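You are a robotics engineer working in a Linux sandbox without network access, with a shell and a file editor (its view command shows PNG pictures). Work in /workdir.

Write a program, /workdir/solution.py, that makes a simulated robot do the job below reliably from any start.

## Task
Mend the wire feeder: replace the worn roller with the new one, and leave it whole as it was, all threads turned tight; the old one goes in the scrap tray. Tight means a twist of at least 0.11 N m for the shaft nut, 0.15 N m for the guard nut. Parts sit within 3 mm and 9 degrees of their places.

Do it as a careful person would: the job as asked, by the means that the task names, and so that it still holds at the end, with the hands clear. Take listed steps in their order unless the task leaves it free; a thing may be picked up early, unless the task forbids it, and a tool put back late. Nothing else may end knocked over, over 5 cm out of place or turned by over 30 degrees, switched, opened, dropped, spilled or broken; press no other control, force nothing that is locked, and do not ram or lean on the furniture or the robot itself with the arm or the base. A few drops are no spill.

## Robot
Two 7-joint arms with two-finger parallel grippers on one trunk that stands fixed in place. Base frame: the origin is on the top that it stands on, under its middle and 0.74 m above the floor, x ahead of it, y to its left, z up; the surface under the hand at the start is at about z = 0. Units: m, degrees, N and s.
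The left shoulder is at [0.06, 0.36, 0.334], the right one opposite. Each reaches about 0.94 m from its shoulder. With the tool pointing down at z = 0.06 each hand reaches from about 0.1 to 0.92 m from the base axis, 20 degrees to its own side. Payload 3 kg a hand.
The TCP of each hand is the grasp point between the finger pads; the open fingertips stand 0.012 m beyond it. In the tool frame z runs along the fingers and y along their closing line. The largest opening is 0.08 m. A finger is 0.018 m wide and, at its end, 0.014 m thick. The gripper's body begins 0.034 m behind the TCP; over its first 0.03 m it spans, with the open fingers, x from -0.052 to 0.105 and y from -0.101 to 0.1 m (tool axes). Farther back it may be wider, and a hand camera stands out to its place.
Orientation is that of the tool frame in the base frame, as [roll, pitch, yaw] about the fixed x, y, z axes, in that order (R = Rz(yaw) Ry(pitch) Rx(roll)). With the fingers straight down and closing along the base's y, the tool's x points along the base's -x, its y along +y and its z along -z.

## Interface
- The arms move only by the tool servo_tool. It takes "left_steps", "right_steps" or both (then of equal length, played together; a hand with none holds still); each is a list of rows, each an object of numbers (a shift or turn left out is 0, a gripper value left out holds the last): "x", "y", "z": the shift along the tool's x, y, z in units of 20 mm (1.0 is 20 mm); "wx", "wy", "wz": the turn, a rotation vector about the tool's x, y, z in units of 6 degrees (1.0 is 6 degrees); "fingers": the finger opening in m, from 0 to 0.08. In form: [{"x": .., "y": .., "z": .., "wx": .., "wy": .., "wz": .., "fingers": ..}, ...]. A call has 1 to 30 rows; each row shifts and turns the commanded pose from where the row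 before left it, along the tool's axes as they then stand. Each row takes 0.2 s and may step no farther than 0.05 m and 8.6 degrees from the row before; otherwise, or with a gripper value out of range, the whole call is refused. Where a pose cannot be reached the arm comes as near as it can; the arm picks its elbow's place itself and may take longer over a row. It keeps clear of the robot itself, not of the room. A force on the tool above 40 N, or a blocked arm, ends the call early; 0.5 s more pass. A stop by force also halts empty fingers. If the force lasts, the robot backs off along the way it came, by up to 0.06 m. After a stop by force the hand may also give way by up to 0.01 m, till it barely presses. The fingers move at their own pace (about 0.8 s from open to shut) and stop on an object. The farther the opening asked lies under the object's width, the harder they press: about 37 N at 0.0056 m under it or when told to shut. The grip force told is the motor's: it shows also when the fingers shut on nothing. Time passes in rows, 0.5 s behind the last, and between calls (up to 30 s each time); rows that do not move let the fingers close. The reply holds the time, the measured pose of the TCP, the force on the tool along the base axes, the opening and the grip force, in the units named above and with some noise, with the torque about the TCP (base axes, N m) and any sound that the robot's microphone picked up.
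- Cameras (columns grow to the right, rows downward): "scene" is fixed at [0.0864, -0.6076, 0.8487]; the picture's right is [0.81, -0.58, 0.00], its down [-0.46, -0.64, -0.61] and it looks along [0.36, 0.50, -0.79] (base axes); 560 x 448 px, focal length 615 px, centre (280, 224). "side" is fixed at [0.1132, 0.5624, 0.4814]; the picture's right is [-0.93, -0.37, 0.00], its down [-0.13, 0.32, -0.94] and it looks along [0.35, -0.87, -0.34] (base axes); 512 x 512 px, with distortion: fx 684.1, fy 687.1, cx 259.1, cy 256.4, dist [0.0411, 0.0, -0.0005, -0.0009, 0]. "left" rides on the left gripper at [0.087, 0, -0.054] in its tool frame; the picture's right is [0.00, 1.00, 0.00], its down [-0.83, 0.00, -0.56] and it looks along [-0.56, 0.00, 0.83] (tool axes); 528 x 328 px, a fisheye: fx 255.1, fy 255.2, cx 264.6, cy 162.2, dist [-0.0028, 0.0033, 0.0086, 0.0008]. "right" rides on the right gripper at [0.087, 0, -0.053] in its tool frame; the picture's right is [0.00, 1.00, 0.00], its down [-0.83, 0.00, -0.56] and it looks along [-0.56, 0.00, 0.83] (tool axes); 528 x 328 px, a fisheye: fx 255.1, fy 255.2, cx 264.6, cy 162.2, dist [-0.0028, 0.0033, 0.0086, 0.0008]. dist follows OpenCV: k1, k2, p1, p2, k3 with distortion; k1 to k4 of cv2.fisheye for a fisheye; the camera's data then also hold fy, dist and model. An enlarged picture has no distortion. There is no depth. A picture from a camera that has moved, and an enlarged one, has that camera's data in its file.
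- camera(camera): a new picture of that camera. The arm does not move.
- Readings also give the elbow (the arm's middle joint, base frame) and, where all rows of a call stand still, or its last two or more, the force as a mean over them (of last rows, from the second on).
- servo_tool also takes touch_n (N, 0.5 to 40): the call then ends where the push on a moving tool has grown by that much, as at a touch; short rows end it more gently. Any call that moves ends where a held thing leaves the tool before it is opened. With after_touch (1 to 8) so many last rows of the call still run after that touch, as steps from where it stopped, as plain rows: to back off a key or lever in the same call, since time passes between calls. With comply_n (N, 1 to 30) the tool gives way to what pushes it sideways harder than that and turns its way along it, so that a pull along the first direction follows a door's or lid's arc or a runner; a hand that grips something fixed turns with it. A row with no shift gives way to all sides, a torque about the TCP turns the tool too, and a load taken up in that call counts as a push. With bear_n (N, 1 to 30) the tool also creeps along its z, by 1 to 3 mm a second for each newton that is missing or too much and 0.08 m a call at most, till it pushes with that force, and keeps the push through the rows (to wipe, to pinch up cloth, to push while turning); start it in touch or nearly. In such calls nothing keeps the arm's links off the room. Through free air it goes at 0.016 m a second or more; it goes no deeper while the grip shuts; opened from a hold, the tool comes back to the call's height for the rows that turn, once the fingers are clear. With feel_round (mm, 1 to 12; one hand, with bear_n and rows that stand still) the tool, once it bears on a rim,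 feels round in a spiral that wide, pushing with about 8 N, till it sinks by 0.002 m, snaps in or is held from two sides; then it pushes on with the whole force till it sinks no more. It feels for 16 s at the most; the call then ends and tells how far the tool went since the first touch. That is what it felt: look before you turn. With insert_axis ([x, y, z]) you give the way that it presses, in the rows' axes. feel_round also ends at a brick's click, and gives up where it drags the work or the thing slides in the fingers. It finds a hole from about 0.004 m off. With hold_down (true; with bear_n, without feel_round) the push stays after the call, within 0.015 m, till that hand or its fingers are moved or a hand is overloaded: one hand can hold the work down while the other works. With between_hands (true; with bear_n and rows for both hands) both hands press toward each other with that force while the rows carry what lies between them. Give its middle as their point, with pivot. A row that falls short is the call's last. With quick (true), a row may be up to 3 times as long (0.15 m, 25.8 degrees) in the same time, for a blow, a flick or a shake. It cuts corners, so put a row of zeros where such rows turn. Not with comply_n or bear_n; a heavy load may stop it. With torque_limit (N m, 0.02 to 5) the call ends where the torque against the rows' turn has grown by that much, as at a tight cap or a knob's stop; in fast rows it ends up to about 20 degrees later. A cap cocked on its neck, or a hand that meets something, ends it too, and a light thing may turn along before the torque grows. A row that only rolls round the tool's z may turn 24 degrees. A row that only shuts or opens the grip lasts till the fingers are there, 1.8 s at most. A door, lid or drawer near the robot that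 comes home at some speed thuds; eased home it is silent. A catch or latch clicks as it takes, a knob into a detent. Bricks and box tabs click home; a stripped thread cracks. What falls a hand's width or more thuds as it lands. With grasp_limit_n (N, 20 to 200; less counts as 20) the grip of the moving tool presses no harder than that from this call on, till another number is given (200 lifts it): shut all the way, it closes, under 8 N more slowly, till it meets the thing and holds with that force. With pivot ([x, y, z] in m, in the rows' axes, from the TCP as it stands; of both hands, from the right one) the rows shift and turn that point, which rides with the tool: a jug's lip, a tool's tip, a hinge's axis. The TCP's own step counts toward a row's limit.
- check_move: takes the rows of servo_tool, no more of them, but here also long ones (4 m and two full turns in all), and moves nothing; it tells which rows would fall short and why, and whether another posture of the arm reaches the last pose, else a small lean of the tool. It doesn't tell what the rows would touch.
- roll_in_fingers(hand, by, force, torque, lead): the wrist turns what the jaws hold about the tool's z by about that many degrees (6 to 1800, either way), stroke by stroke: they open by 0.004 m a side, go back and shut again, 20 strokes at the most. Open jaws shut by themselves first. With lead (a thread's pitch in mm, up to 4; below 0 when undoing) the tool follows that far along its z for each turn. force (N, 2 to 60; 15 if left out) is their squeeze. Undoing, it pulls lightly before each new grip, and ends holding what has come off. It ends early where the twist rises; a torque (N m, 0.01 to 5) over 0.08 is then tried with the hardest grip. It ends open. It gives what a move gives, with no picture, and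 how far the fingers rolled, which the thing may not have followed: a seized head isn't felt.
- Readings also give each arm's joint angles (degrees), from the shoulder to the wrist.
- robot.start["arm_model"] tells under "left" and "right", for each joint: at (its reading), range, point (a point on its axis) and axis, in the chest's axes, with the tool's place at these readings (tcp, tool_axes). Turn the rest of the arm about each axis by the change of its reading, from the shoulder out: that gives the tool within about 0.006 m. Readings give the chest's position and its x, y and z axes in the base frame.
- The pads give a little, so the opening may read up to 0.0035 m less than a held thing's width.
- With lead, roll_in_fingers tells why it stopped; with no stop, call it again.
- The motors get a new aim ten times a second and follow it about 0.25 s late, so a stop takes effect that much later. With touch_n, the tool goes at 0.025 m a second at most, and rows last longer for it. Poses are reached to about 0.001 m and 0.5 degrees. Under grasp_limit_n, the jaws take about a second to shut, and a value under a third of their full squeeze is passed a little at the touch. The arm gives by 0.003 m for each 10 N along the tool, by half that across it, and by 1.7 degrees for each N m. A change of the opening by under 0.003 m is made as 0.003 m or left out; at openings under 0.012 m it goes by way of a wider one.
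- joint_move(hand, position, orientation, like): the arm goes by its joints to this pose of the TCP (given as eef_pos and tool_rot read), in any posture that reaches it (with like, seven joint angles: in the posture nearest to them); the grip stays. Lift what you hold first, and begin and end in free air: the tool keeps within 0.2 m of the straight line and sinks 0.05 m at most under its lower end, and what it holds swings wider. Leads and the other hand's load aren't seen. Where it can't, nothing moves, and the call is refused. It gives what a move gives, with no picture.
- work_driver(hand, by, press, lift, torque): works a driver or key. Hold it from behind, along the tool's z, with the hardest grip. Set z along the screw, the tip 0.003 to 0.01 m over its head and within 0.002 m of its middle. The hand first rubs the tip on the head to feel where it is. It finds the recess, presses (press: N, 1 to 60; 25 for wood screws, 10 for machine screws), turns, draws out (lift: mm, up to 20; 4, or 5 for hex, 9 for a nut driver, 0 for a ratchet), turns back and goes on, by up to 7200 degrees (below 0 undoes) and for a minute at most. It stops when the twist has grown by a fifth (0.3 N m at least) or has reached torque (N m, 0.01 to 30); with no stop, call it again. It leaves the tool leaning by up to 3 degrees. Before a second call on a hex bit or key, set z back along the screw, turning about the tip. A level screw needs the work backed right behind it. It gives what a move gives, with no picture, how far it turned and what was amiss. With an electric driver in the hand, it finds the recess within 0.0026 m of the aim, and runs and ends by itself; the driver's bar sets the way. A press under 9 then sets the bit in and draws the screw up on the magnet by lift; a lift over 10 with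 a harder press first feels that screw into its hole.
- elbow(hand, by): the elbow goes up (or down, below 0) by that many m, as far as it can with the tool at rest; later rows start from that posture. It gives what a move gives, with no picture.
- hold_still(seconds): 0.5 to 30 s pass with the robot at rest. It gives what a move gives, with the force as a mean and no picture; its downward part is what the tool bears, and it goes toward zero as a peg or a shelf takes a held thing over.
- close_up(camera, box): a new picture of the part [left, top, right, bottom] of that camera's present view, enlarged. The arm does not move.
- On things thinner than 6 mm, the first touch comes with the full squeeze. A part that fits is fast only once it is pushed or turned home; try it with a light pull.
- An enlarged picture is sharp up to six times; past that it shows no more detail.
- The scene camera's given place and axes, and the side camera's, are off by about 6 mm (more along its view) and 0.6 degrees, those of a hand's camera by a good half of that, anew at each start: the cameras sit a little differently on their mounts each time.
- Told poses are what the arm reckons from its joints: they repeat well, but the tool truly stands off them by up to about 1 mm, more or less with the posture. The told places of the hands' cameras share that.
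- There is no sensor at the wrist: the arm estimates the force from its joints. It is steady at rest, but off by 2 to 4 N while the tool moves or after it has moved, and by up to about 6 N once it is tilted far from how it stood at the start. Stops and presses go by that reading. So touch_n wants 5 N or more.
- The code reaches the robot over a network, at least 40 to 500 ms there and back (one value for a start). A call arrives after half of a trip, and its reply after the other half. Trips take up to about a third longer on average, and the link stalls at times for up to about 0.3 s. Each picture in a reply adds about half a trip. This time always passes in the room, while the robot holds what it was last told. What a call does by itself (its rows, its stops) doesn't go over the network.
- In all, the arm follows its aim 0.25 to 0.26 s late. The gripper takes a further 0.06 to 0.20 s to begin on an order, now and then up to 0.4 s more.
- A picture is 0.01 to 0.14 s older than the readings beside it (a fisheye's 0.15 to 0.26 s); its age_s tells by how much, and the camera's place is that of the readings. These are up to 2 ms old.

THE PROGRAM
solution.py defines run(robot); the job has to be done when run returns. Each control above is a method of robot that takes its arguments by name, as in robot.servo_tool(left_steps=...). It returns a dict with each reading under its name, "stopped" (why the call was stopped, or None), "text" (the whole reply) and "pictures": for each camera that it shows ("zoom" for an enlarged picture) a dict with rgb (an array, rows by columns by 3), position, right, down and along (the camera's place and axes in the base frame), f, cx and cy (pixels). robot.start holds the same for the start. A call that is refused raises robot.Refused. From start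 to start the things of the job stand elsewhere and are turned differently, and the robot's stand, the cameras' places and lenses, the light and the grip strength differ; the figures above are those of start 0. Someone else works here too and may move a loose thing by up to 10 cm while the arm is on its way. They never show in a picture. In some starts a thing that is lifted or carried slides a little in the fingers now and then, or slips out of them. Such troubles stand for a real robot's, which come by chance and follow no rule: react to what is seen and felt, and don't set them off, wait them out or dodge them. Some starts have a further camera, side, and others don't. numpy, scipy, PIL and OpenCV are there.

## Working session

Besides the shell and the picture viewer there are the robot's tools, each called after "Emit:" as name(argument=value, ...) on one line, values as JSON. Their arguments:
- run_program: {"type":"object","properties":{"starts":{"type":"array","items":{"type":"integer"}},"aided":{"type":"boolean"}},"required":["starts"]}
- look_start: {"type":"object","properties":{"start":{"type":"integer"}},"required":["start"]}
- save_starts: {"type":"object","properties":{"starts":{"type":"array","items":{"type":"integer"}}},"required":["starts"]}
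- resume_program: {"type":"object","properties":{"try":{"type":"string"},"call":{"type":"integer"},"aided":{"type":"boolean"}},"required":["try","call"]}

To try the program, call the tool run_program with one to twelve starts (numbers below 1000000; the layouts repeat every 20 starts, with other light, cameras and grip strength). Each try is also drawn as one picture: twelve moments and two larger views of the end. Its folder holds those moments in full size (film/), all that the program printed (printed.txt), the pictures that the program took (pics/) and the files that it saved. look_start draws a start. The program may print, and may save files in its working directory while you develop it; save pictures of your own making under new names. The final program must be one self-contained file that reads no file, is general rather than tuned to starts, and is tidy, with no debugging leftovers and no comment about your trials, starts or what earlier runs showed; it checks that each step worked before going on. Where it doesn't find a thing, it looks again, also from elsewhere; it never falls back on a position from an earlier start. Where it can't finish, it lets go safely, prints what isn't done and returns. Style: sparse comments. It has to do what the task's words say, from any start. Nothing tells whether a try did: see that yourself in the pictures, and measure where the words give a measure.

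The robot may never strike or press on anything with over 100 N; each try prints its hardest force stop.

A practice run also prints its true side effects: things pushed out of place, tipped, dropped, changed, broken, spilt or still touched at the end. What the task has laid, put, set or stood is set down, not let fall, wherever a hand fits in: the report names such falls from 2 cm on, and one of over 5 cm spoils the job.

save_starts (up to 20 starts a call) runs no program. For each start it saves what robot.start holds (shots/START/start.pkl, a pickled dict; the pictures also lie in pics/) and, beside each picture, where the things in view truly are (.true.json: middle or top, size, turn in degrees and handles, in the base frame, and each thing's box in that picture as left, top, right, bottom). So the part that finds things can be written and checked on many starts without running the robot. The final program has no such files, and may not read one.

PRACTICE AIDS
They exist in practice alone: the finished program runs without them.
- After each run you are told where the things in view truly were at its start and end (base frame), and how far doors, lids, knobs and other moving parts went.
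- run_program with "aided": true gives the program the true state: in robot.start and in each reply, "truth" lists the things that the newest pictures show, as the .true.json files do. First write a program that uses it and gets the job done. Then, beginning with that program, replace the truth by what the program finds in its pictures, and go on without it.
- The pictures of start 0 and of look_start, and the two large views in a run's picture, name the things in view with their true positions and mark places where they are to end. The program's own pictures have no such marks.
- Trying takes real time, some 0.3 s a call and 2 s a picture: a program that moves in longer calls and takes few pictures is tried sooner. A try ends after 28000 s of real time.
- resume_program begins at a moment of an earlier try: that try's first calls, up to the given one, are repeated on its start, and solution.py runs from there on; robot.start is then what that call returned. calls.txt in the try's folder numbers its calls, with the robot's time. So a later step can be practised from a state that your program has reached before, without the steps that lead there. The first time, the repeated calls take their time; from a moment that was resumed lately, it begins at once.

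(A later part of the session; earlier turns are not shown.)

```bash
cd /workdir; cat dev/a_head.py dev/b_view.py dev/c_find.py
```

```text
"""Replaces the wire feeder's worn roller. The left hand works; the right one holds the yoke."""
import heapq
from functools import lru_cache

import cv2
import numpy as np
from scipy.ndimage import distance_transform_edt, gaussian_filter1d
from scipy.optimize import least_squares
from scipy.spatial.transform import Rotation

DOWN = np.diag([-1.0, 1.0, -1.0])
UP = np.array([0.0, 0.0, 1.0])
EYE = np.array([0.087, 0.0, -0.0535])
GAZE = np.array([-0.5613, 0.0, 0.8276])
PINCH = 0.006
TRAVEL = 0.17
GRIP = 40
STROKE = 240
PULL = 0.004
THREAD = 0.006
LEAD = 0.001

WORK = (0.35, -0.15)
CELL = 0.004
OVERVIEWS = (((0.22, -0.15, 0.33), 0), ((0.33, 0.0, 0.33), -90), ((0.38, -0.15, 0.33), -180))
REST = {'left': ((0.33, 0.12, 0.33), -90), 'right': ((0.30, -0.62, 0.38), 0)}
TRAY = (0.055, 0.045)

# The feeder's measures, from the foot of its shaft, with y toward the spool.
DECK = 0.0453
CASE = ((0.012, 0.0555), (0.0635, 0.1335))
PLATE = ((0.012, -0.0049), (0.0496, 0.0645))
SPOOL = (0.012, 0.13)
FITTINGS = [  # centre, half sides, rounding, top
    (CASE[0], (0.011, 0.155), 0.0, 0.008),
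    (SPOOL, (0, 0), 0.049, 0.091), (SPOOL, (0, 0), 0.016, 0.107),
    ((0, 0), (0, 0), 0.009, 0.049), ((0, 0), (0.004, 0.004), 0.0, 0.063), ((0, 0), (0, 0), 0.003, 0.083),
    ((0, -0.048), (0, 0), 0.003, 0.111), ((0, 0.048), (0, 0), 0.003, 0.104)]
for way in (-1, 1):
    FITTINGS += [((0, 0.048 * way), (0, 0), 0.006, 0.095), ((0.035, 0.026 * way), (0, 0), 0.003, 0.063),
                 ((0.0195, 0.058 * way), (0.006, 0.005), 0.0, 0.063), ((0.0195, 0.036 * way), (0, 0.018), 0.002, 0.059)]


class Slipped(Exception):
    """The part isn't in the fingers."""


class Stuck(Exception):
    """A step can't be done."""


class OutOfReach(Stuck):
    """A step can't be done with this arm."""


def turn(axis, deg):
    return Rotation.from_euler(axis, deg, degrees=True).as_matrix()


def facing(yaw, pitch=0.0):
    """Tool pointing down; a pitch above 0 lifts the camera's side."""
    return turn('z', yaw) @ turn('y', pitch) @ DOWN


def wrap(a, period=360.0):
    return (a + period / 2) % period - period / 2


def heading(R):
    return wrap(np.degrees(np.arctan2(R[1, 1], R[0, 1])) - 90)


def pitch_of(R):
    return np.degrees(np.arcsin(R[2, 0]))


def angle(A, B):
    return np.degrees(Rotation.from_matrix(A.T @ B).magnitude())


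def at(p, z):
    return np.array([p[0], p[1], z], float)


def apart(a, b):
    return np.linalg.norm(np.asarray(a)[..., :2] - np.asarray(b)[:2], axis=-1)


def ramp(v, lo, hi):
    return np.clip((v - lo) / (hi - lo), 0, 1)


def grid(centre, half, res, z):
    t = np.arange(-round(half / res), round(half / res) + 1) * res
    return np.stack(np.broadcast_arrays(centre[0] + t[:, None], centre[1] + t, z), -1)


def slab(points, centre, half, yaw=0.0):
    """Level distance to a rectangle, below 0 inside it."""
    c, s = np.cos(np.radians(yaw)), np.sin(np.radians(yaw))
    x, y = points[..., 0] - centre[0], points[..., 1] - centre[1]
    u, v = np.abs(c * x + s * y) - half[0], np.abs(c * y - s * x) - half[1]
    return np.hypot(np.maximum(u, 0), np.maximum(v, 0)) + np.minimum(np.maximum(u, v), 0)


MAP = grid(WORK, 0.5, CELL, 0.0)


def on_map(layer, points):
    cell = np.clip(np.round((points[..., :2] - MAP[0, 0, :2]) / CELL).astype(int), 0, len(MAP) - 1)
    return layer[cell[..., 0], cell[..., 1]]


def tones(rgb):
    """Redness, blueness and brightness of colours that are given against the table's."""
    r, g, b = np.moveaxis(rgb + 0.03, -1, 0)
    return np.log(r / g), np.log(b / g), rgb.mean(-1)


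class View:
    """A hand camera's picture; fix is the camera's shift and turn on its mount, in tool axes."""

    def __init__(self, pic, tool, opening, fix, white):
        self.pic, self.tool, self.opening = pic, tool, opening
        self.rgb = (pic['rgb'] / white).astype(np.float32)
        self.mount(fix)

    def mount(self, fix):
        told = np.array([self.pic['right'], self.pic['down'], self.pic['along']]).T
        self.p = np.array(self.pic['position']) + self.tool @ fix[:3]
        self.R = Rotation.from_rotvec(self.tool @ fix[3:]).as_matrix() @ told

    def project(self, points):
        pic = self.pic
        x, y, z = np.moveaxis((points - self.p) @ self.R, -1, 0)
        if pic.get('model') == 'fisheye':
            r = np.hypot(x, y) + 1e-9
            a = np.minimum(np.arctan2(r, z), 1.3)
            k = a * np.polyval([*pic['dist'][::-1], 1], a * a) / r
        else:
            k = 1 / np.maximum(z, 1e-3)
        return np.stack([pic['cx'] + pic['f'] * k * x, pic['cy'] + pic.get('fy', pic['f']) * k * y], -1)

    def behind_hand(self, points):
        d = (points - self.p) @ self.tool
        hidden = d @ GAZE < 0.52 * np.linalg.norm(d, axis=-1)
        for x in (0.011, -0.011):
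            k = (x - EYE[0]) / np.minimum(d[..., 0], -1e-6)
            y, z = np.abs(k * d[..., 1]) - self.opening / 2, EYE[2] + k * d[..., 2]
            hidden |= (z < 0.016) & (y > -0.003) & (y < 0.035) | (z < -0.026)
        return hidden

    def sample(self, points):
        """The colours at a grid of points, and which of the points are in sight."""
        uv = self.project(points).astype(np.float32)
        h, w = self.rgb.shape[:2]
        seen = (uv > 1).all(-1) & (uv < [w - 2, h - 2]).all(-1) & ~self.behind_hand(points)
        return cv2.remap(self.rgb, uv, None, cv2.INTER_LINEAR), seen

    def trace(self, points, normals, reach, tone):
        """Where the tone rises most steeply along each normal, and by how much it does."""
        t = np.linspace(-reach, reach, 61)
        rgb, seen = self.sample(points[:, None] + t[:, None] * normals[:, None])
        rise = gaussian_filter1d(tone(rgb), 2.0, axis=1, order=1, mode='nearest')
        row, k = np.arange(len(points)), rise[:, 1:-1].argmax(1) + 1
        a, b, c = rise[row, k - 1], rise[row, k], rise[row, k + 1]
        shift = t[k] + (t[1] - t[0]) * np.clip((c - a) / (2 * (2 * b - a - c) + 1e-9), -1, 1)
        return points + shift[:, None] * normals, 5 * b * seen.all(1)


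def yellow(rgb):
    red, blue, _ = tones(rgb)
    return ramp(-blue, 0.3, 0.6) * ramp(red, 0.62, 0.45) * ramp(red, -0.1, 0.05)


def green(rgb):
    return ramp(-tones(rgb)[0], 0.15, 0.35)


def crimson(rgb):
    red, blue, _ = tones(rgb)
    return ramp(red + blue, 0.3, 0.7) * ramp(red, 0.2, 0.5)


def rust(rgb):
    red, blue, _ = tones(rgb)
    return ramp(red, 0.15, 0.35) * ramp(blue, -0.7, -0.5)


def black(rgb):
    """Dark, or slate blue where it mirrors the light."""
    red, blue, light = tones(rgb)
    dark = ramp(light + 0.5 * np.maximum(np.abs(red), -blue), 0.48, 0.28)
    return np.maximum(dark, ramp(blue, 0.05, 0.13) * ramp(light, 1.15, 0.95))


def steel(rgb):
    red, blue, light = tones(rgb)
    return ramp(blue, 0.04, 0.12) * ramp(light, 0.42, 0.62)


def blend(views, points, tone, unseen=0.0):
    total, count = 0.0, 0
    for view in views:
        rgb, seen = view.sample(points)
        total, count = total + tone(rgb) * seen, count + seen
    return np.where(count > 0, total / np.maximum(count, 1), unseen).astype(np.float32)


def share(mask):
    return (mask / max(mask.sum(), 1)).astype(np.float32)


def best_match(image, points, stencils, allowed=1.0):
    """Score, place and key of the best among (key, stencil) pairs."""
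    best = (-np.inf, None, None)
    for key, stencil in stencils:
        score = cv2.filter2D(image, -1, stencil, borderType=cv2.BORDER_CONSTANT) * allowed
        cell = np.unravel_index(score.argmax(), score.shape)
        if score[cell] > best[0]:
            best = (float(score[cell]), points[cell], key)
    return best


def find_feeder(views):
    """Score, foot of the shaft and heading of the feeder, roughly."""
    points, local = grid(WORK, 0.42, 0.004, DECK), grid((0, 0), 0.2, 0.004, 0)

    def stencil(yaw):
        q = local @ turn('z', yaw)
        box, deck = slab(q, *CASE), slab(q, *PLATE)
        spool = np.linalg.norm(q[..., :2] - SPOOL, axis=-1)
        frame = (box < 0) & (deck > 0) & (spool > 0.055)
        return share(frame) - 0.5 * share(deck < 0) - 0.25 * share(spool < 0.035) - 0.25 * share((box > 0) & (box < 0.025))

    image = blend(views, points, yellow)
    yaw = best_match(image, points, ((a, stencil(a)) for a in range(-180, 180, 6)))[2]
    score, p, yaw = best_match(image, points, ((a, stencil(a)) for a in range(yaw - 5, yaw + 6)))
    return score, at(p, 0), yaw


def fit_deck(views, shaft, yaw, fix):
    """Fits the feeder's place and the camera's mount to the deck's edges; gives the share that fits."""
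    centre, half = np.array(PLATE[0]), np.array(PLATE[1])
    normals = np.repeat([[1, 0], [-1, 0], [0, 1], [0, -1]], 24, axis=0)
    along = np.tile(np.linspace(-0.9, 0.9, 24), 4)[:, None] * normals[:, ::-1]
    rim = np.c_[centre + half * (normals + along), np.full(96, DECK)]
    normals = np.c_[normals, np.zeros(96)]
    x = np.r_[shaft[:2], np.radians(yaw), fix]
    pose = lambda x: (at(x, 0), turn('z', np.degrees(x[2])))

    def misses(x):
        p, R = pose(x)
        out = []
        for view, rays, used in sights:
            view.mount(x[3:])
            d = rays @ view.R.T
            hit = view.p + d * ((DECK - view.p[2]) / d[:, 2:])
            out.append((((hit - p) @ R - rim[used]) * normals[used]).sum(1))
        return np.concatenate(out)

    for reach, noise in ((0.011, 0.004), (0.008, 0.002), (0.005, 0.0007), (0.003, 0.0003)):
        p, R = pose(x)
        sights = []
        for view in views:
            view.mount(x[3:])
            found, step = view.trace(p + rim @ R.T, normals @ R.T, reach, lambda c: c[..., 1] - c[..., 2] / 1.17)
            used = step > 0.04
            sights.append((view, ((found - view.p) @ view.R)[used], used))
        soften = lambda e: np.sign(e) * np.sqrt(np.log1p(e * e))
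        prior = [0.003] * 3 + [0.006] * 3
        x = least_squares(lambda x: np.r_[0.5 * soften(misses(x) / noise), x[3:] / prior], x, x_scale=0.001).x
    return (np.abs(misses(x)) < 0.001).sum() / (96 * len(views)), at(x, 0), np.degrees(x[2]), x[3:]


def find_tray(views, near, span):
    points, local = grid(near, span + 0.08, 0.002, 0.022), grid((0, 0), 0.09, 0.002, 0)

    def stencil(yaw):
        d = slab(local, (0, 0), TRAY, yaw)
        return share(d < 0) - 0.5 * share((d > 0) & (d < 0.015))

    score, p, yaw = best_match(blend(views, points, green, 0.3), points, ((a, stencil(a)) for a in range(0, 180, 4)))
    return score, at(p, 0), yaw


def table_map(views):
    """Which cells of the map show bare table in at least one of the views."""
    bare = np.zeros(MAP.shape[:2], np.uint8)
    for view in views:
        rgb, seen = view.sample(MAP)
        red, blue, light = tones(cv2.GaussianBlur(rgb, (0, 0), 1.0))
        plain = seen & (np.abs(red) < 0.07) & (blue < 0.07) & (blue > -0.12) & (light > 0.45)
        bare |= cv2.morphologyEx(plain.astype(np.uint8), cv2.MORPH_OPEN, np.ones((5, 5), np.uint8))
    _, labels, stats, _ = cv2.connectedComponentsWithStats(bare, connectivity=4)
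    return labels == 1 + stats[1:, cv2.CC_STAT_AREA].argmax()


def shadow(view, solids, centre, half, res):
    """Which cells of a level grid the solids cover, as the view sees them."""
    n = round(half / res)
    mask = np.zeros((2 * n + 1, 2 * n + 1), np.uint8)
    for solid in solids:
        q = view.p + (solid - view.p) * ((centre[2] - view.p[2]) / (solid[:, 2:] - view.p[2]))
        corners = np.round(((q - centre)[:, 1::-1] / res + n) * 16).astype(np.int32)
        cv2.fillConvexPoly(mask, cv2.convexHull(corners), 1, shift=4)
    return mask > 0


def match_outline(view, part, near, span, turns, res, allowed=None):
    """Score, foot and turn of the part's outline where it fits best, resting at near's height."""
    centre = near + UP * part.height / 2
    half = part.reach + 0.006
    points = grid(centre, span + half, res, centre[2])

    def stencil(R):
        mask = shadow(view, part.placed(near + UP * part.lift(R), R), centre, half, res)
        return share(mask) - share(~mask & (distance_transform_edt(~mask) * res < 0.003))

    allowed = (apart(points, near) <= span) & (True if allowed is None else allowed(points))
    image = blend([view], points, part.tone, 0.4)
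    score, p, R = best_match(image, points, ((R, stencil(R)) for R in turns), allowed)
    return score, at(p, near[2] + part.lift(R)), R


def match_square(view, top, span):
    """Contrast, middle and heading of a roller's square hole."""
    points, local = grid(top, span + 0.012, 0.0002, top[2]), grid((0, 0), 0.011, 0.0002, 0)

    def stencil(yaw):
        d = slab(local, (0, 0), (0.0045, 0.0045), yaw)
        return share((d < 0) & (d > -0.0025)) - share((d > 0) & (d < 0.0025))

    image = blend([view], points, lambda rgb: -np.log(rgb.mean(-1) + 0.1))
    level = np.median(image[apart(points, top) < 0.015])
    image = ramp(image - level, 0.1, 0.45).astype(np.float32)
    allowed = apart(points, top) <= span
    yaw = best_match(image, points, ((a, stencil(a)) for a in range(0, 90, 6)), allowed)[2]
    return best_match(image, points, ((a, stencil(a)) for a in range(yaw - 5, yaw + 6)), allowed)
```

```bash
cd /workdir; cat dev/d_part.py dev/e_arm.py dev/f_room.py
```

```text
def drum(radius, lo, hi):
    a = np.radians(np.arange(0, 360, 15))
    return np.array([(radius * np.cos(k), radius * np.sin(k), z) for k in a for z in (lo, hi)])


def block(x, y, lo, hi):
    return np.array([(i, j, z) for i in (-x, x) for j in (-y, y) for z in (lo, hi)])


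class Part:
    """A part and where it is. Its frame stands at its foot; the jaws pinch it at its waist."""

    def __init__(self, name, solids, tone, width, waist, seat, tip, plan=None, tight=None):
        self.name, self.solids, self.tone, self.width, self.waist = name, solids, tone, width, waist
        self.seat, self.tip, self.plan, self.tight = np.array(seat, float), tip, plan, tight
        self.points = np.concatenate(solids)
        self.height = self.points[:, 2].max()
        self.radius = apart(self.points, (0, 0)).max()
        self.reach = np.hypot(self.radius, self.height)
        self.period = 180 if plan else 90 if name == 'new roller' else 1
        self.state, self.p, self.R = 'seated', None, np.eye(3)
        self.offset = self.twist = None

    def placed(self, p, R):
        return [p + solid @ R.T for solid in self.solids]

    def lift(self, R):
        """How far the foot lies over the lowest point."""
        return 0.0 if R[2, 2] > 0.999 else -(self.points @ R[2]).min()

    def middle(self):
        return self.p + self.R[:, 2] * self.waist


def make_parts():
    roller = [drum(0.019, 0, 0.016)]
    return (
        Part('guard nut', [drum(0.0068, 0, 0.007), drum(0.0118, 0.007, 0.019)], yellow, 0.0235, 0.0138, (0, -0.048, 0.099), 0.111, tight=0.15),
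        Part('guard', [block(0.007, 0.014, 0.004, 0.022)], black, 0.0133, 0.015, (0, 0, 0.095), 0.111, (0.028, 0.06)),
        Part('yoke', [block(0.015, 0.035, 0.023, 0.031)], steel, 0.0693, 0.029, (0.027, 0, 0.045), 0.069, (0.015, 0.035)),
        Part('shaft nut', [drum(0.0068, 0, 0.006), drum(0.0113, 0.006, 0.018)], crimson, 0.0226, 0.013, (0, 0, 0.073), 0.083, tight=0.11),
        Part('collar', [drum(0.0078, 0, 0.008)], black, 0.0148, 0.0075, (0, 0, 0.065), 0.083),
        Part('worn roller', roller, rust, 0.0374, 0.013, (0, 0, 0.049), 0.083),
        Part('new roller', roller, steel, 0.0374, 0.013, (0, 0, 0.049), 0.083))


def panel(x0, x1, y, depth, step=0.006):
    xs, ys = (np.linspace(a, b, int(np.ceil((b - a) / step)) + 1) for a, b in ((x0, x1), (-y, y)))
    return np.array([(i, j, -depth) for i in xs for j in ys])


PALM = np.concatenate([
    panel(-0.02, 0.02, 0.102, 0.034), panel(-0.033, 0.033, 0.102, 0.058, 0.011), panel(-0.035, 0.035, 0.102, 0.1, 0.025),
    panel(-0.055, 0, 0.021, 0.045), panel(0.073, 0.108, 0.019, 0.051), panel(-0.055, 0.11, 0.021, 0.066, 0.011),
    drum(0.05, -0.12, -0.16), drum(0.057, -0.2, -0.26)])


@lru_cache
def hand_shape(opening):
    fingers = [(x, way * (opening / 2 + k * np.interp(depth, (0.008, 0.034), (0.0145, 0.027))), -depth)
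               for depth in np.arange(-0.012, 0.034, 0.0075) for x in np.linspace(-0.009, 0.009, 5)
               for k in (0, 0.25, 0.5, 0.75, 1) for way in (-1, 1)]
    return np.concatenate([fingers, PALM])


class Arm:
    def __init__(self, robot, side, room):
        self.robot, self.side, self.room = robot, side, room
        model = robot.start['arm_model'][side]
        chest = np.array(robot.start['chest axes']).T
        self.base = np.array(robot.start['chest position']) + chest @ model['point'][0]
        room.robot_body.append((self.base, (0, 0), 0, 0.1, 0.4))
        self.wrist_middle = np.mean(model['range'][6])
        self.shoulder_sense = np.sign((chest @ model['axis'][0])[2])
        self.wrist_sense = np.sign((chest @ model['axis'][6])[2])
        self.lens = robot.start['pictures'][side]
        self.fix, self.white, self.load = np.zeros(6), None, None
        self.read(robot.start)
        self.sync()

    def read(self, reply):
        get = lambda name: np.array(reply[self.side + '_' + name], float)
        self.stopped = reply['stopped']
        self.p, self.R = get('eef_pos'), turn('xyz', get('tool_rot'))
        self.force, self.torque = get('ft_force'), get('wrist_torque')
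        self.width, self.q = float(get('grip_width')), get('joint angles')

    def sync(self):
        self.aim_p, self.aim_R = self.p.copy(), self.R.copy()

    def bearing(self, p):
        return np.degrees(np.arctan2(p[1] - self.base[1], p[0] - self.base[0]))

    def wrist_for(self, p, R):
        """The last joint's angle at a pose, with the elbow up."""
        return self.wrist_middle + wrap(self.wrist_sense * (heading(R) - self.bearing(p)) - self.wrist_middle)

    def easy_yaw(self, p):
        return self.bearing(p) + self.wrist_sense * self.wrist_middle

    def rows(self, start, end, step, rate):
        (p0, R0), (p, R) = start, end
        swing = wrap(heading(R) - heading(R0))
        if abs(swing) > 45:
            wrist = self.wrist_sense * (self.wrist_for(p, R) - self.wrist_for(p0, R0))
            swing += 360 * round((wrist + wrap(self.bearing(p) - self.bearing(p0)) - swing) / 360)
        rest = Rotation.from_matrix(R0.T @ turn('z', -swing) @ R).as_rotvec()
        whole = abs(swing) + np.degrees(np.linalg.norm(rest))
        n = int(max(1, np.ceil(np.linalg.norm(p - p0) / step), np.ceil(whole / rate)))
        Rs = [turn('z', swing * i / n) @ R0 @ Rotation.from_rotvec(rest * i / n).as_matrix() for i in range(n + 1)]
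        out = []
        for A, B in zip(Rs, Rs[1:]):
            shift = A.T @ (p - p0) / n / 0.02
            spin = Rotation.from_matrix(A.T @ B).as_rotvec(degrees=True) / 6
            out.append(dict(zip(('x', 'y', 'z', 'wx', 'wy', 'wz'), map(float, [*shift, *spin]))))
        return out

    def reaches(self, *poses):
        way = [(self.aim_p, self.aim_R), *poses]
        rows = [row for a, b in zip(way, way[1:]) for row in self.rows(a, b, 0.15, 40)]
        return 'fall short' not in self.robot.check_move(**{self.side + '_steps': rows})['text']

    def servo(self, rows, **how):
        self.read(self.robot.servo_tool(**{self.side + '_steps': rows}, **how))
        if self.stopped:
            self.sync()
        self.check_load()

    def check_load(self):
        if self.load and not self.holds(self.load):
            part, self.load = self.load, None
            part.state, part.p = 'lost', self.p + self.R @ part.offset
            self.sync()
            raise Slipped(part)

    def holds(self, part):
        return abs(self.width - part.width) < 0.003

    def go(self, p, R=None, step=0.04, fingers=None, **how):
        """Straight to a pose; tells whether the hand got there."""
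        p, R = np.array(p, float), self.aim_R if R is None else R
        rows = self.rows((self.aim_p, self.aim_R), (p, R), step, 8.0)
        if fingers is not None:
            rows[0]['fingers'] = float(fingers)
        for i in range(0, len(rows), 30):
            self.servo(rows[i:i + 30], **how)
            if self.stopped:
                return False
        if np.linalg.norm(self.p - p) > 0.006 or angle(self.R, R) > 3:
            self.sync()
            return False
        # Half of what a free move misses by is taken for drift of the commanded pose.
        trust = 0.0 if how else 0.5
        self.aim_p = p + trust * (self.p - p)
        self.aim_R = R @ Rotation.from_rotvec(trust * Rotation.from_matrix(R.T @ self.R).as_rotvec()).as_matrix()
        return True

    def lower(self, z, step=0.002, touch=5):
        """Down to a height or to a touch; tells whether it touched. Only a touch that repeats counts."""
        for _ in range(8):
            was = self.p[2]
            if self.go(at(self.aim_p, z), step=step, touch_n=touch):
                return False
            if self.p[2] > was - 0.0008:
                break
            step = min(step, 0.002)
        return True

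    def rise(self, z=TRAVEL):
        if self.p[2] < z - 0.005:
            self.go(at(self.aim_p, z), step=0.02)

    def hover(self, p, R, fingers=None):
        """Over a place by way of free air, with the elbow up."""
        cramped = apart(np.linspace(self.p, p, 20)[1:-1], self.base).min() < min(0.3, apart(p, self.base))
        z = max(self.room.headroom(self.p, p), 0.32 * cramped)
        self.rise(z)
        there = self.go(at(p, max(p[2], z)), R, fingers=fingers)
        if not there or abs(self.q[2]) > 35:
            self.rise(z + 0.05)
            there = self.swing_to(at(p, max(p[2], z + 0.05)), R) or there
        return there and (self.aim_p[2] < max(p[2], TRAVEL) + 0.003 or self.go(at(p, max(p[2], TRAVEL)), R))

    def swing_to(self, p, R):
        like = [self.shoulder_sense * self.bearing(p), 15, 0, 125, 0, 35, self.wrist_for(p, R)]
        try:
            self.read(self.robot.joint_move(
                hand=self.side, position=p.tolist(), like=[float(a) for a in like],
                orientation=Rotation.from_matrix(R).as_euler('xyz', degrees=True).tolist()))
        except self.robot.Refused:
            return False
        self.sync()
        self.check_load()
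        return self.go(p, R)

    def grip(self, opening=0.0):
        if opening:
            self.load = None
        self.servo([{'fingers': float(min(opening, 0.08))}], grasp_limit_n=GRIP)

    def roll(self, by, push=0.0):
        """Pushes along the tool, then turns it clockwise as seen from above."""
        n = int(abs(by) // 24 + 1)
        self.aim_p, self.aim_R = self.aim_p + push * self.aim_R[:, 2], self.aim_R @ turn('z', by)
        self.servo([{'z': push / 0.02}] * bool(push) + [{'wz': float(by) / n / 6}] * n)

    def wind(self, phase, push=0.0):
        """Rolls to a heading that is counted from the middle of the wrist's range."""
        self.roll(wrap(heading(self.aim_R) - self.easy_yaw(self.p)) - phase, push)

    def wait(self, seconds):
        self.read(self.robot.hold_still(seconds=seconds))
        self.check_load()

    def look(self, target=None, radius=None):
        """A new picture, enlarged around a target where one is given."""
        self.wait(0.5)
        if target is None:
            pic = self.robot.camera(camera=self.side)['pictures'][self.side]
        else:
            d = self.R.T @ (target - self.p) - EYE
            x, y, z = d[1], d @ np.cross(GAZE, [0, 1, 0]), d @ GAZE
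            k = self.lens['f'] * np.arctan2(np.hypot(x, y), z) / max(np.hypot(x, y), 1e-9)
            h, w = self.lens['rgb'].shape[:2]
            half = np.clip(self.lens['f'] * np.arctan(radius / np.linalg.norm(d)), 44, h / 2 - 1)
            u, v = np.clip([self.lens['cx'] + k * x, self.lens['cy'] + k * y], half, [w - half, h - half])
            box = [float(a) for a in (u - half, v - half, u + half, v + half)]
            pic = self.robot.close_up(camera=self.side, box=box)['pictures']['zoom']
        return View(pic, self.R, self.width, self.fix, np.ones(3) if self.white is None else self.white)

    def stand_by(self):
        p, yaw = REST[self.side]
        if np.linalg.norm(self.p - p) > 0.01:
            self.hover(np.array(p), facing(yaw))


class Room:
    """What is known to stand where, as upright prisms and a map of the rest."""

    def __init__(self, parts):
        self.parts = parts
        self.robot_body = [((0, 0), (0, 0), 0, 0.06, 1.0)]
        self.skyline = np.full(MAP.shape[:2], TRAVEL)
        self.shaft = self.yaw = self.tray = self.tray_yaw = self.table = self.unknown = None

    def on_feeder(self, p):
        return self.shaft + turn('z', self.yaw) @ np.r_[p, 0][:3]

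    def off_feeder(self, points):
        return slab(points, self.on_feeder(CASE[0]), CASE[1], self.yaw)

    def off_tray(self, points):
        return slab(points, self.tray, TRAY, self.tray_yaw)

    def chart(self, bare):
        """Whatever hides the table is taken to rise steeply from its outline."""
        known = (self.off_feeder(MAP) < 0.03) | (self.off_tray(MAP) < 0.025)
        other = cv2.morphologyEx((~bare & ~known).astype(np.uint8), cv2.MORPH_OPEN, np.ones((15, 15), np.uint8)) > 0
        self.table = distance_transform_edt(~other) * CELL
        beyond_edge = MAP[..., 1] < np.percentile(MAP[bare][:, 1], 0.5)
        self.unknown = np.minimum(1.85 * CELL * distance_transform_edt(other & ~beyond_edge), 0.28)
        widen = lambda r: cv2.dilate(self.unknown, cv2.getStructuringElement(cv2.MORPH_ELLIPSE, (2 * int(r / CELL) + 1,) * 2))
        self.skyline = np.maximum(TRAVEL, np.maximum(widen(0.125) - 0.02, widen(0.06) + 0.04))

    def headroom(self, a, b):
        """The height at which the hand can travel and turn between two places."""
        return on_map(self.skyline, np.linspace(a, b, 30)).max()

    def prisms(self, skip):
        out = [(self.on_feeder(c), half, self.yaw, r, top) for c, half, r, top in FITTINGS] + self.robot_body
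        out.append((self.tray, TRAY, self.tray_yaw, 0.0, 0.002))
        for k in range(4):
            yaw, (a, b) = self.tray_yaw + 90 * k, TRAY[::-1] if k % 2 else TRAY
            out.append((self.tray + turn('z', yaw) @ [a - 0.0015, 0, 0], (0.0015, b), yaw, 0.0, 0.031))
        for part in self.parts:
            if part is skip or part.state not in ('seated', 'loose'):
                continue
            top = (part.p + part.points @ part.R.T)[:, 2].max()
            if part.plan:
                out.append((part.p, part.plan, heading(part.R), 0.0, top))
            else:
                out.append((part.middle(), (0, 0), 0, part.radius, top))
        return out

    def gap(self, points, prisms):
        """How near the points come to anything; a level floor may be neared more closely."""
        z = points[:, 2]
        gaps = [5 * z, np.maximum(self.off_feeder(points), 5 * (z - DECK))]
        height = on_map(self.unknown, points)
        gaps.append(np.where(height > 0, (z - height) / 2, 1))
        gaps += [np.maximum(slab(points, c, half, yaw) - r, z - top) for c, half, yaw, r, top in prisms]
        return min(g.min() for g in gaps)

    def floor(self, p):
        return DECK if self.off_feeder(p) < 0 else 0.004 if self.off_tray(p) < 0 else 0.0

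    def free_spots(self, arms, part):
        """Places on the bare table to set a part down, with its heading there, the best first."""
        points = MAP[::2, ::2].reshape(-1, 3)
        free = np.minimum(on_map(self.table, points), self.off_feeder(points))
        for c, half, yaw, r, _ in self.prisms(part):
            free = np.minimum(free, slab(points, c, half, yaw) - r)
        layer = cv2.resize(free.reshape(MAP[::2, ::2].shape[:2]), MAP.shape[:2], interpolation=cv2.INTER_NEAREST)
        over = lambda v: np.maximum(v, 0)
        cost = 0.1 * apart(points, self.shaft) + over(points[:, 0] - self.shaft[0])
        cost += sum(over(apart(points, arm.base) - 0.62) + over(0.38 - apart(points, arm.base)) for arm in arms)
        cost += sum(over(r + 0.19 - apart(points, c)) for c, _, _, r, _ in self.robot_body)
        found = []
        for yaw in (self.yaw, self.yaw + 90) if part.plan else (self.yaw,):
            if part.plan:
                ends = [turn('z', yaw) @ [0, k * (part.plan[1] - part.plan[0]), 0] for k in (-1, 0, 1)]
                space = np.min([on_map(layer, points + e) for e in ends], axis=0) - part.plan[0] + 0.012
            else:
                space = free - part.radius
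            total = np.where(space > 0.018, cost + 3 * over(0.042 - space), np.inf)
            for _ in range(8):
                k = total.argmin()
                if np.isfinite(total[k]):
                    found.append((total[k], points[k], yaw))
                total[apart(points, points[k]) < 0.025] = np.inf
        return [spot[1:] for spot in sorted(found, key=lambda spot: spot[0])]
```

```bash
cd /workdir; cat dev/g_job.py
```

```text
class Job:
    def __init__(self, robot):
        self.parts = make_parts()
        self.guard_nut, self.guard, self.yoke, self.shaft_nut, self.collar, self.worn, self.new = self.parts
        self.new.state = 'lost'
        self.room = Room(self.parts)
        self.left, self.right = Arm(robot, 'left', self.room), Arm(robot, 'right', self.room)

    def use(self, arm):
        """Clears the way for one arm."""
        (self.left if arm is self.right else self.right).stand_by()
        return arm

    # Looking

    def overviews(self, arm, shift=(0, 0, 0)):
        views = []
        for p, yaw in OVERVIEWS:
            arm.rise(0.3)
            arm.hover(np.add(p, shift), facing(yaw), fingers=0.08)
            views.append(arm.look())
        return views

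    def balance(self, arm, views):
        """Takes the table's colour as the camera's white."""
        samples = [view.sample(grid((0.25, -0.1), 0.2, 0.005, 0)) for view in views]
        table = np.median(np.concatenate([rgb[seen] for rgb, seen in samples]), axis=0)
        arm.white = table if arm.white is None else table * arm.white
        for view in views:
            view.rgb /= table

    def survey(self):
        arm, room = self.use(self.left), self.room
        for shift in ((0, 0, 0), (0.03, -0.06, 0.05), (0.03, 0.06, 0.05)):
            views = self.overviews(arm, shift)
            self.balance(arm, views)
            score, room.shaft, room.yaw = find_feeder(views)
            if score < 0.25 or not (self.measure_feeder() or self.measure_feeder()):
                continue
            for view in views:
                view.mount(arm.fix)
            score, room.tray, room.tray_yaw = find_tray(views, WORK, 0.35)
            if score > 0.5:
                break
        else:
            raise Stuck('the feeder and the tray were not both found')
        for part in self.parts[:-1]:
            self.seated(part)
        room.chart(table_map(views))
        self.search(self.new, views)

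    def measure_feeder(self):
        arm, room = self.left, self.room
        deck, views = room.on_feeder((*PLATE[0], DECK)), []
        for yaw in (-180, -90, 0):
            R = facing(room.yaw + yaw, 10)
            arm.hover(deck - R @ (EYE + 0.225 * GAZE), R)
            views.append(arm.look(deck, 0.09))
        fit, shaft, yaw, fix = fit_deck(views, room.shaft, room.yaw, arm.fix)
        if fit > 0.4:
            room.shaft, room.yaw, arm.fix = shaft, yaw, fix
        return fit > 0.62

    def seated(self, part):
        part.state, part.p, part.R = 'seated', self.room.on_feeder(part.seat), turn('z', self.room.yaw)

    def inspect(self, arm, part, near, span):
        """Looks for an upright part within span of a place; notes where it is if it's there."""
        near = at(near, self.room.floor(near))
        view = arm.look(near + UP * part.height / 2, span + part.reach + 0.006)
        yaw = heading(part.R)
        turns = [turn('z', yaw + a) for a in range(-90, 90, 6)] if part.plan else [np.eye(3)]
        score, p, R = match_outline(view, part, near, span, turns, 0.0006)
        if score < 0.42:
            return False
        turns = [turn('z', a) @ R for a in range(-4, 5)] if part.plan else [R]
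        score, p, R = match_outline(view, part, p, 0.002, turns, 0.0002)
        if part is self.new:
            score, top, yaw = match_square(view, p + UP * part.height, 0.005)
            p, R = at(top, p[2]), turn('z', yaw)
        if score < 0.55:
            return False
        part.state, part.p, part.R = 'loose', p, R
        return True

    def candidates(self, part, views):
        room = self.room
        others = [o for o in self.parts if o is not part and o.state == 'loose']
        turns = [turn('z', a) for a in range(0, 180, 30)] if part.plan else [np.eye(3)]
        found = []

        def allowed(points):
            ok = (on_map(room.table, points) > 0) & (room.off_feeder(points) > 0.006)
            for p in [o.p for o in others] + [f[1] for f in found]:
                ok &= apart(points, p) > 0.016
            return ok

        for view in views * 2:
            found.append(match_outline(view, part, at(WORK, 0), 0.42, turns, 0.0015, allowed)[:2])
        far = lambda p: 0.0 if part.p is None else 0.3 * ramp(apart(p, part.p), 0.11, 0.25)
        return [p for score, p in sorted(found, key=lambda f: far(f[1]) - f[0]) if score > 0.25][:4]

    def search(self, part, views=None):
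        arm = self.use(self.left)
        for shift in ((0, 0, 0), (0.04, -0.08, 0.0), (-0.02, 0.08, 0.0)):
            for p in self.candidates(part, views or self.overviews(arm, shift)):
                if self.overlook(arm, p) and self.inspect(arm, part, p, 0.02):
                    return
            views = None
        raise Stuck(f'the {part.name} was not found')

    def overlook(self, arm, p):
        """Brings the camera over a place, on a side from which the feeder doesn't hide it."""
        room, options = self.room, []
        prisms = room.prisms(None)
        for z in (TRAVEL, 0.23):
            tcp = at(p, z) + at(arm.base - p, 0) * max(0.0, 1 - 0.77 / apart(p, arm.base))
            for yaw in range(-180, 180, 30):
                R = facing(yaw)
                sight = p + UP * 0.01 + np.linspace(0.08, 0.7, 14)[:, None] * (tcp + R @ EYE - p)
                blocked = room.gap(sight, prisms[:len(FITTINGS)]) < 0.012
                if room.gap(tcp + hand_shape(0.08) @ R.T, prisms) > 0.01:
                    options.append((abs(wrap(yaw - room.yaw + 90)) / 90 + 5 * blocked + 40 * z, tcp, R))
        for _, tcp, R in sorted(options, key=lambda o: o[0]):
            if arm.reaches((tcp, R)) and arm.hover(tcp, R, fingers=0.08):
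                return True
        return False

    def still_there(self, arm, part):
        view = arm.look(part.middle(), part.reach + 0.012)
        if part is self.new:
            score, p, _ = match_square(view, part.p + UP * part.height, 0.008)
        else:
            score, p, _ = match_outline(view, part, part.p, 0.008, [part.R], 0.0004)
        return score > 0.4 and apart(p, part.p) < 0.003

    # Taking and setting down

    def hardship(self, arm, p, R, opening, prisms):
        wrist, strain = apart(p - 0.2 * R[:, 2], arm.base), abs(arm.wrist_for(p, R) - arm.wrist_middle)
        if strain > 158 or not 0.22 < wrist < 0.82:
            return np.inf
        hand = p + hand_shape(opening) @ R.T
        gap = self.room.gap(hand, prisms)
        crowded = min(apart(hand, other.base).min() for other in (self.left, self.right))
        return (np.inf if gap < 0.001 else max(0.0, 0.008 - gap) * 500) + ramp(strain, 120, 160) + 3 * (
            ramp(wrist, 0.77, 0.8) + ramp(wrist, 0.32, 0.27) + 2 * ramp(crowded, 0.17, 0.12))

    def choose(self, arm, options, skip, limit=50):
        """The best of the (cost, place, turn, opening) options that is clear of the room and in reach."""
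        prisms, failed = self.room.prisms(skip), []
        queue = sorted((option[0], k, False) for k, option in enumerate(options))
        while queue and queue[0][0] < np.inf and len(failed) < limit:
            cost, k, weighed = heapq.heappop(queue)
            _, p, R, opening = options[k]
            if not weighed:
                heapq.heappush(queue, (cost + self.hardship(arm, p, R, opening, prisms), k, True))
            elif not any(np.trace(R.T @ S) > 2.975 and apart(p, q) < 0.015 for q, S in failed):
                high = max(arm.aim_p[2], self.room.headroom(arm.p, p))
                if arm.reaches((at(arm.aim_p, high), arm.aim_R), (at(p, high), R), (p, R)):
                    return p, R, opening
                failed.append((p, R))
        return None

    def fits_seat(self, part, R_in_tool):
        """Whether a part held like this goes on with the hand's usual turn over the feeder."""
        R = facing(0 if part is self.yoke else -90) @ R_in_tool
        return R[2, 2] > 0.997 and abs(wrap(heading(R), part.period)) < 3

    def grasps(self, part):
        yaw = heading(part.R)
        options = []
        for a in (-90, 90) if part.plan else range(-180, 180, 6):
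            for pitch in (0, 6, -6, 12, -12, 18, -18, 24, -24, 30, 36, 48):
                R = facing(yaw + a, pitch)
                p = part.middle() - PINCH * R[:, 2]
                low = p[2] + 0.012 * R[2, 2] - 0.009 * abs(R[2, 0])
                p[2] += max(0.0, self.room.floor(p) + 0.0017 - low)
                cost = abs(pitch) / 12 + abs(wrap(yaw + a - self.room.yaw + 90)) / 180 + 6 * (not self.fits_seat(part, R.T @ part.R))
                options += [(cost, p, R, part.width + 0.014), (cost + 1, p, R, part.width + 0.007)]
        return options

    def close_on(self, arm, part):
        arm.grip()
        if not arm.holds(part):
            return False
        p = part.p + arm.R[:, 1] * ((arm.p - part.middle()) @ arm.R[:, 1])
        part.offset, part.twist = arm.R.T @ (p - arm.p), arm.R.T @ part.R
        part.state, arm.load = 'held', part
        return True

    def pick(self, arm, part):
        """Takes a loose part, following it if it's moved meanwhile."""
        for _ in range(8):
            if part.state == 'lost':
                self.search(part)
            plan = self.choose(self.use(arm), self.grasps(part), part)
            if plan is None:
                raise OutOfReach(f'the {part.name} is out of reach')
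            p, R, opening = plan
            was, turned = part.p, heading(part.R)
            arm.hover(p, R, fingers=opening)
            if arm.white is None:
                self.balance(arm, [arm.look()])
            self.inspect(arm, part, was, 0.012)
            if apart(part.p, was) > 0.006 or abs(wrap(heading(part.R) - turned, part.period)) > 2.5:
                continue
            p = p + part.p - was
            arm.go(p + UP * 0.032, R, step=0.02)
            if self.still_there(arm, part):
                arm.go(p + UP * 0.026, R)
                arm.lower(p[2], step=0.004, touch=8)
                if arm.p[2] < p[2] + 0.003 and self.close_on(arm, part):
                    arm.rise()
                    return
                arm.grip(opening)
            arm.rise()
            arm.wait(3.0)
            part.state = 'lost'
        raise Stuck(f'the {part.name} could not be picked up')

    def set_down(self, arm, part, plan):
        """Lets the held part go once it rests where planned; tells whether it did."""
        p, R, opening = plan
        if not arm.hover(p, R) or not arm.go(p + UP * 0.04, R, step=0.02):
            return False
        if arm.lower(p[2] + 0.012, step=0.005, touch=8) or not arm.lower(p[2] - 0.008, step=0.001):
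            arm.rise()
            return False
        part.p, part.R = arm.p + arm.R @ part.offset, arm.R @ part.twist
        part.state, part.p[2] = 'loose', self.room.floor(part.p)
        arm.grip(opening)
        arm.rise()
        return True

    def resting(self, part, spot, R):
        """The TCP's place when the held part rests on a spot."""
        turned = R @ part.twist
        return at(spot, self.room.floor(spot) + part.lift(turned)) - R @ part.offset

    def park(self, arm, part, *others):
        pitch = pitch_of(part.twist.T)
        for spot, yaw in self.room.free_spots({arm, *others}, part):
            options = []
            for a in (-90, 90) if part.plan else range(-180, 180, 15):
                R = facing(yaw + a, pitch)
                options.append((abs(wrap(yaw + a - self.room.yaw + 90)) / 180, self.resting(part, spot, R), R, part.width + 0.012))
            plan = self.choose(arm, options, part, 4)
            if plan and self.set_down(arm, part, plan):
                return
        raise Stuck(f'there is no room to set the {part.name} down')

    def find_tray_again(self, arm):
        room = self.room
        way = at(room.tray - arm.base, 0)
        p = at(arm.base, 0.28) + way * np.clip(np.linalg.norm(way), 0.36, 0.7) / np.linalg.norm(way)
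        for yaw in (0, 90, -90):
            arm.hover(p, facing(arm.bearing(p) + 180 * (np.linalg.norm(way) > 0.7 or np.linalg.norm(way) < 0.36) + yaw))
            score, tray, tray_yaw = find_tray([arm.look()], room.tray, 0.13)
            if score > 0.6:
                room.tray, room.tray_yaw = tray, tray_yaw
                return
        raise Stuck('the tray was not found')

    def put_in_tray(self, arm, part):
        room = self.room
        level, bearing = pitch_of(part.twist.T), arm.bearing(room.tray)
        options = []
        for shift in ((0, 0), (0.018, 0), (-0.018, 0), (0.018, 0.012), (-0.018, 0.012), (0.018, -0.012), (-0.018, -0.012)):
            spot = room.tray + turn('z', room.tray_yaw) @ [*shift, 0]
            for tilt in (0, 12, -12, 22, -22, 32, -32):
                lean = turn('z', bearing) @ turn('y', tilt) @ turn('z', -bearing)
                for yaw in range(0, 360, 15):
                    R = lean @ facing(room.tray_yaw + yaw, level)
                    options.append((abs(tilt) / 12 + 50 * np.hypot(*shift), self.resting(part, spot, R), R, part.width + 0.008))
        plan = self.choose(arm, options, part)
        if plan is None:
            raise OutOfReach('the tray is out of reach')
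        return self.set_down(arm, part, plan)

    def scrap(self, arm, part):
        for _ in range(5):
            if part.state != 'held':
                if part.state == 'loose' and self.room.off_tray(part.p) < -0.012:
                    part.state = 'scrapped'
                    return
                self.pick(arm, part)
            self.find_tray_again(arm)
            if self.put_in_tray(arm, part):
                found = self.inspect(arm, part, part.p, 0.025)
                self.find_tray_again(arm)
                if not found:
                    self.search(part)
        raise Stuck(f'the {part.name} does not stay in the tray')

    # Work on the feeder

    def seat_pose(self, part, yaw=None):
        if yaw is None:
            yaw = self.room.yaw + (0 if part is self.yoke else -90)
        return self.room.on_feeder(part.seat) + UP * (part.waist + PINCH), facing(yaw)

    def reach_for(self, arm, part, yaw=None):
        p, R = self.seat_pose(part, yaw)
        p[2] += part.p[2] - part.seat[2]
        if not arm.hover(p, R, fingers=min(part.width + 0.012, 0.08)):
            raise Stuck(f'the {part.name} is out of reach')
        arm.go(at(p, part.p[2] + part.height + 0.024), R, step=0.02)
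        return not arm.lower(p[2], step=0.005, touch=8)

    def lift_off(self, arm, part):
        for _ in range(3):
            if self.reach_for(arm, part) and self.close_on(arm, part):
                self.draw_up(arm, part)
                return
            arm.grip(part.width + 0.014)
        raise Stuck(f'the {part.name} could not be taken off')

    def draw_up(self, arm, part):
        """Lifts the held part off its pin, trying a little to the side where it catches."""
        foot = arm.aim_p + self.leeway(part)
        clear = part.tip + 0.004 - (arm.R @ part.offset)[2]
        for shift in (0, 0.001, 0.002, -0.001):
            arm.go(foot + turn('z', self.room.yaw) @ [shift, 0, 0], touch_n=20)
            if arm.go(at(arm.aim_p, clear), step=0.002, touch_n=8):
                arm.rise()
                return
            foot[2] = max(foot[2], arm.p[2] - 0.003)
        raise Stuck(f'the {part.name} does not come free')

    def leeway(self, part):
        """The yoke passes close by the shaft nut, so it's kept to its pins' far side."""
        return turn('z', self.room.yaw) @ [0.001 * (part is self.yoke), 0, 0]

    def unscrew(self, arm, nut):
        if not self.reach_for(arm, nut, arm.easy_yaw(nut.p) - STROKE / 2):
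            raise Stuck(f'the {nut.name} could not be gripped')
        p = arm.aim_p.copy()
        for _ in range(16):
            if not self.close_on(arm, nut):
                raise Stuck(f'the {nut.name} could not be gripped')
            z = arm.p[2]
            arm.wind(STROKE / 2, -PULL)
            if arm.p[2] > z + 0.7 * PULL and arm.force[2] > -4:
                self.draw_up(arm, nut)
                return
            nut.state, nut.p[2] = 'seated', min(nut.p[2] + STROKE / 360 * LEAD, nut.seat[2] + THREAD)
            arm.grip(nut.width + 0.01)
            arm.go(at(p, nut.p[2] + nut.waist + PINCH), touch_n=20)
            arm.wind(-STROKE / 2)
        raise Stuck(f'the {nut.name} does not come off')

    def slide_on(self, arm, part):
        """Lowers the held part over its pin, down to its seat or to the start of its thread."""
        rest = part.seat[2] + (THREAD if part.tight else 0.0)
        R = self.seat_pose(part)[1]
        goal = at(self.room.on_feeder(part.seat), rest) + self.leeway(part) - R @ part.offset
        start = goal[2] + part.tip - rest + 0.008
        arm.hover(goal, R)
        for shift in ((0, 0), (0.003, 0), (-0.003, 0)):
            arm.go(at(goal + R @ [*shift, 0], start + 0.008), R, step=0.02)
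            arm.go(at(goal + R @ [*shift, 0], start), R, step=0.004, touch_n=10)
            for _ in range(3):
                arm.lower(goal[2] - 0.004)
                if arm.p[2] < goal[2] + 0.0016:
                    return True
                arm.servo([{'z': 0.0}] * 5, bear_n=8, feel_round=3)
                arm.sync()
                # The part may have slid down in the fingers, so the hand stops a little early.
                if 'two sides' in (arm.stopped or '') and arm.p[2] < goal[2] + 0.007:
                    return True
            arm.go(at(arm.aim_p, start), step=0.005)
        return False

    def twist_of(self, arm):
        """Drags the shut jaws round the knurl of a nut that is home; gives the peak torque."""
        torques = []
        for _ in range(24):
            arm.roll(5)
            torques.append(arm.torque[2])
        ripple = np.mean(np.array(torques) * np.exp(1j * np.radians(60 * np.arange(24))))
        return np.mean(torques) + 2 * abs(ripple)

    def screw_down(self, arm, nut):
        home = self.seat_pose(nut)[0]
        p = at(arm.aim_p, home[2] + THREAD)
        arm.wind(-STROKE / 2, 0.0015)
        for stroke in range(16):
            arm.grip(nut.width + 0.01)
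            p[2] = max(p[2] - STROKE / 360 * LEAD, home[2])
            arm.go(p, touch_n=20)
            arm.wind(STROKE / 2)
            if not self.close_on(arm, nut):
                nut.state = 'lost'
                raise Slipped(nut)
            if stroke * STROKE >= 360 * THREAD / LEAD and self.twist_of(arm) > nut.tight:
                return
            arm.wind(-STROKE / 2, 0.001)
        raise Stuck(f'the {nut.name} does not get tight')

    def height_of(self, arm, part):
        """How far over its seat the part's foot is, by a touch on its top."""
        p, R = self.seat_pose(part)
        z = part.seat[2] + part.height + 0.012
        arm.rise(0.14)
        arm.go(at(p, max(arm.aim_p[2], 0.14)), R, fingers=0.01 if part.tip > z - 0.012 else 0.0)
        arm.go(at(p, z + 0.02), R, step=0.02)
        arm.lower(z - 0.005)
        height = arm.p[2] - z
        arm.rise()
        return height

    def persist(self, step, part):
        """Does a step, and goes on with it from where the part lands if it slips."""
        for _ in range(6):
            try:
                return step(part)
            except Slipped:
                self.recover(part)
        raise Stuck(f'the {part.name} keeps slipping')

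    def remove(self, part):
        arm = self.use(self.right if part is self.yoke else self.left)
        if part.state == 'seated':
            (self.unscrew if part.tight else self.lift_off)(arm, part)
        elif part is not self.worn and self.room.floor(part.p) == DECK:
            self.pick(arm, part)
        if part is self.worn:
            try:
                self.scrap(arm, part)
            except OutOfReach:
                if arm.load:
                    self.park(arm, part, self.right)
        elif self.left.load:
            self.park(arm, part)

    def fetch(self, part):
        """The right hand brings a part into the left one's reach, putting the yoke back meanwhile."""
        busy = self.right.load is self.yoke
        if busy:
            self.persist(self.fit, self.yoke)
        self.pick(self.right, part)
        self.park(self.right, part, self.left)
        if busy:
            self.persist(self.remove, self.yoke)

    def fit(self, part):
        arm = self.right if part is self.yoke else self.left
        for _ in range(6):
            self.use(arm)
            if part.state == 'seated':
                if not (self.reach_for(arm, part) and self.close_on(arm, part)):
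                    break
            else:
                if part.state != 'held':
                    try:
                        self.pick(arm, part)
                    except OutOfReach:
                        self.fetch(part)
                        continue
                if not (self.fits_seat(part, part.twist) and self.slide_on(arm, part)):
                    self.park(arm, part)
                    continue
            self.seated(part)
            if part.tight:
                self.screw_down(arm, part)
            arm.grip(part.width + 0.01)
            self.seated(part)
            height = self.height_of(arm, part)
            if abs(height) < 0.002:
                return
            part.p[2] += height
            (self.unscrew if part.tight else self.lift_off)(arm, part)
        raise Stuck(f'the {part.name} does not go on')

    def work(self):
        self.survey()
        for part in self.parts[:-1]:
            self.persist(self.remove, part)
        for part in (self.new, *self.parts[4::-1]):
            self.persist(self.fit, part)
        if self.worn.state != 'scrapped':
            self.persist(lambda part: self.scrap(self.right, part), self.worn)
        self.left.stand_by()
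        self.right.stand_by()


def run(robot):
    job = Job(robot)
    try:
        job.work()
    except (Stuck, Slipped) as trouble:
        print('Not done:', trouble)
```

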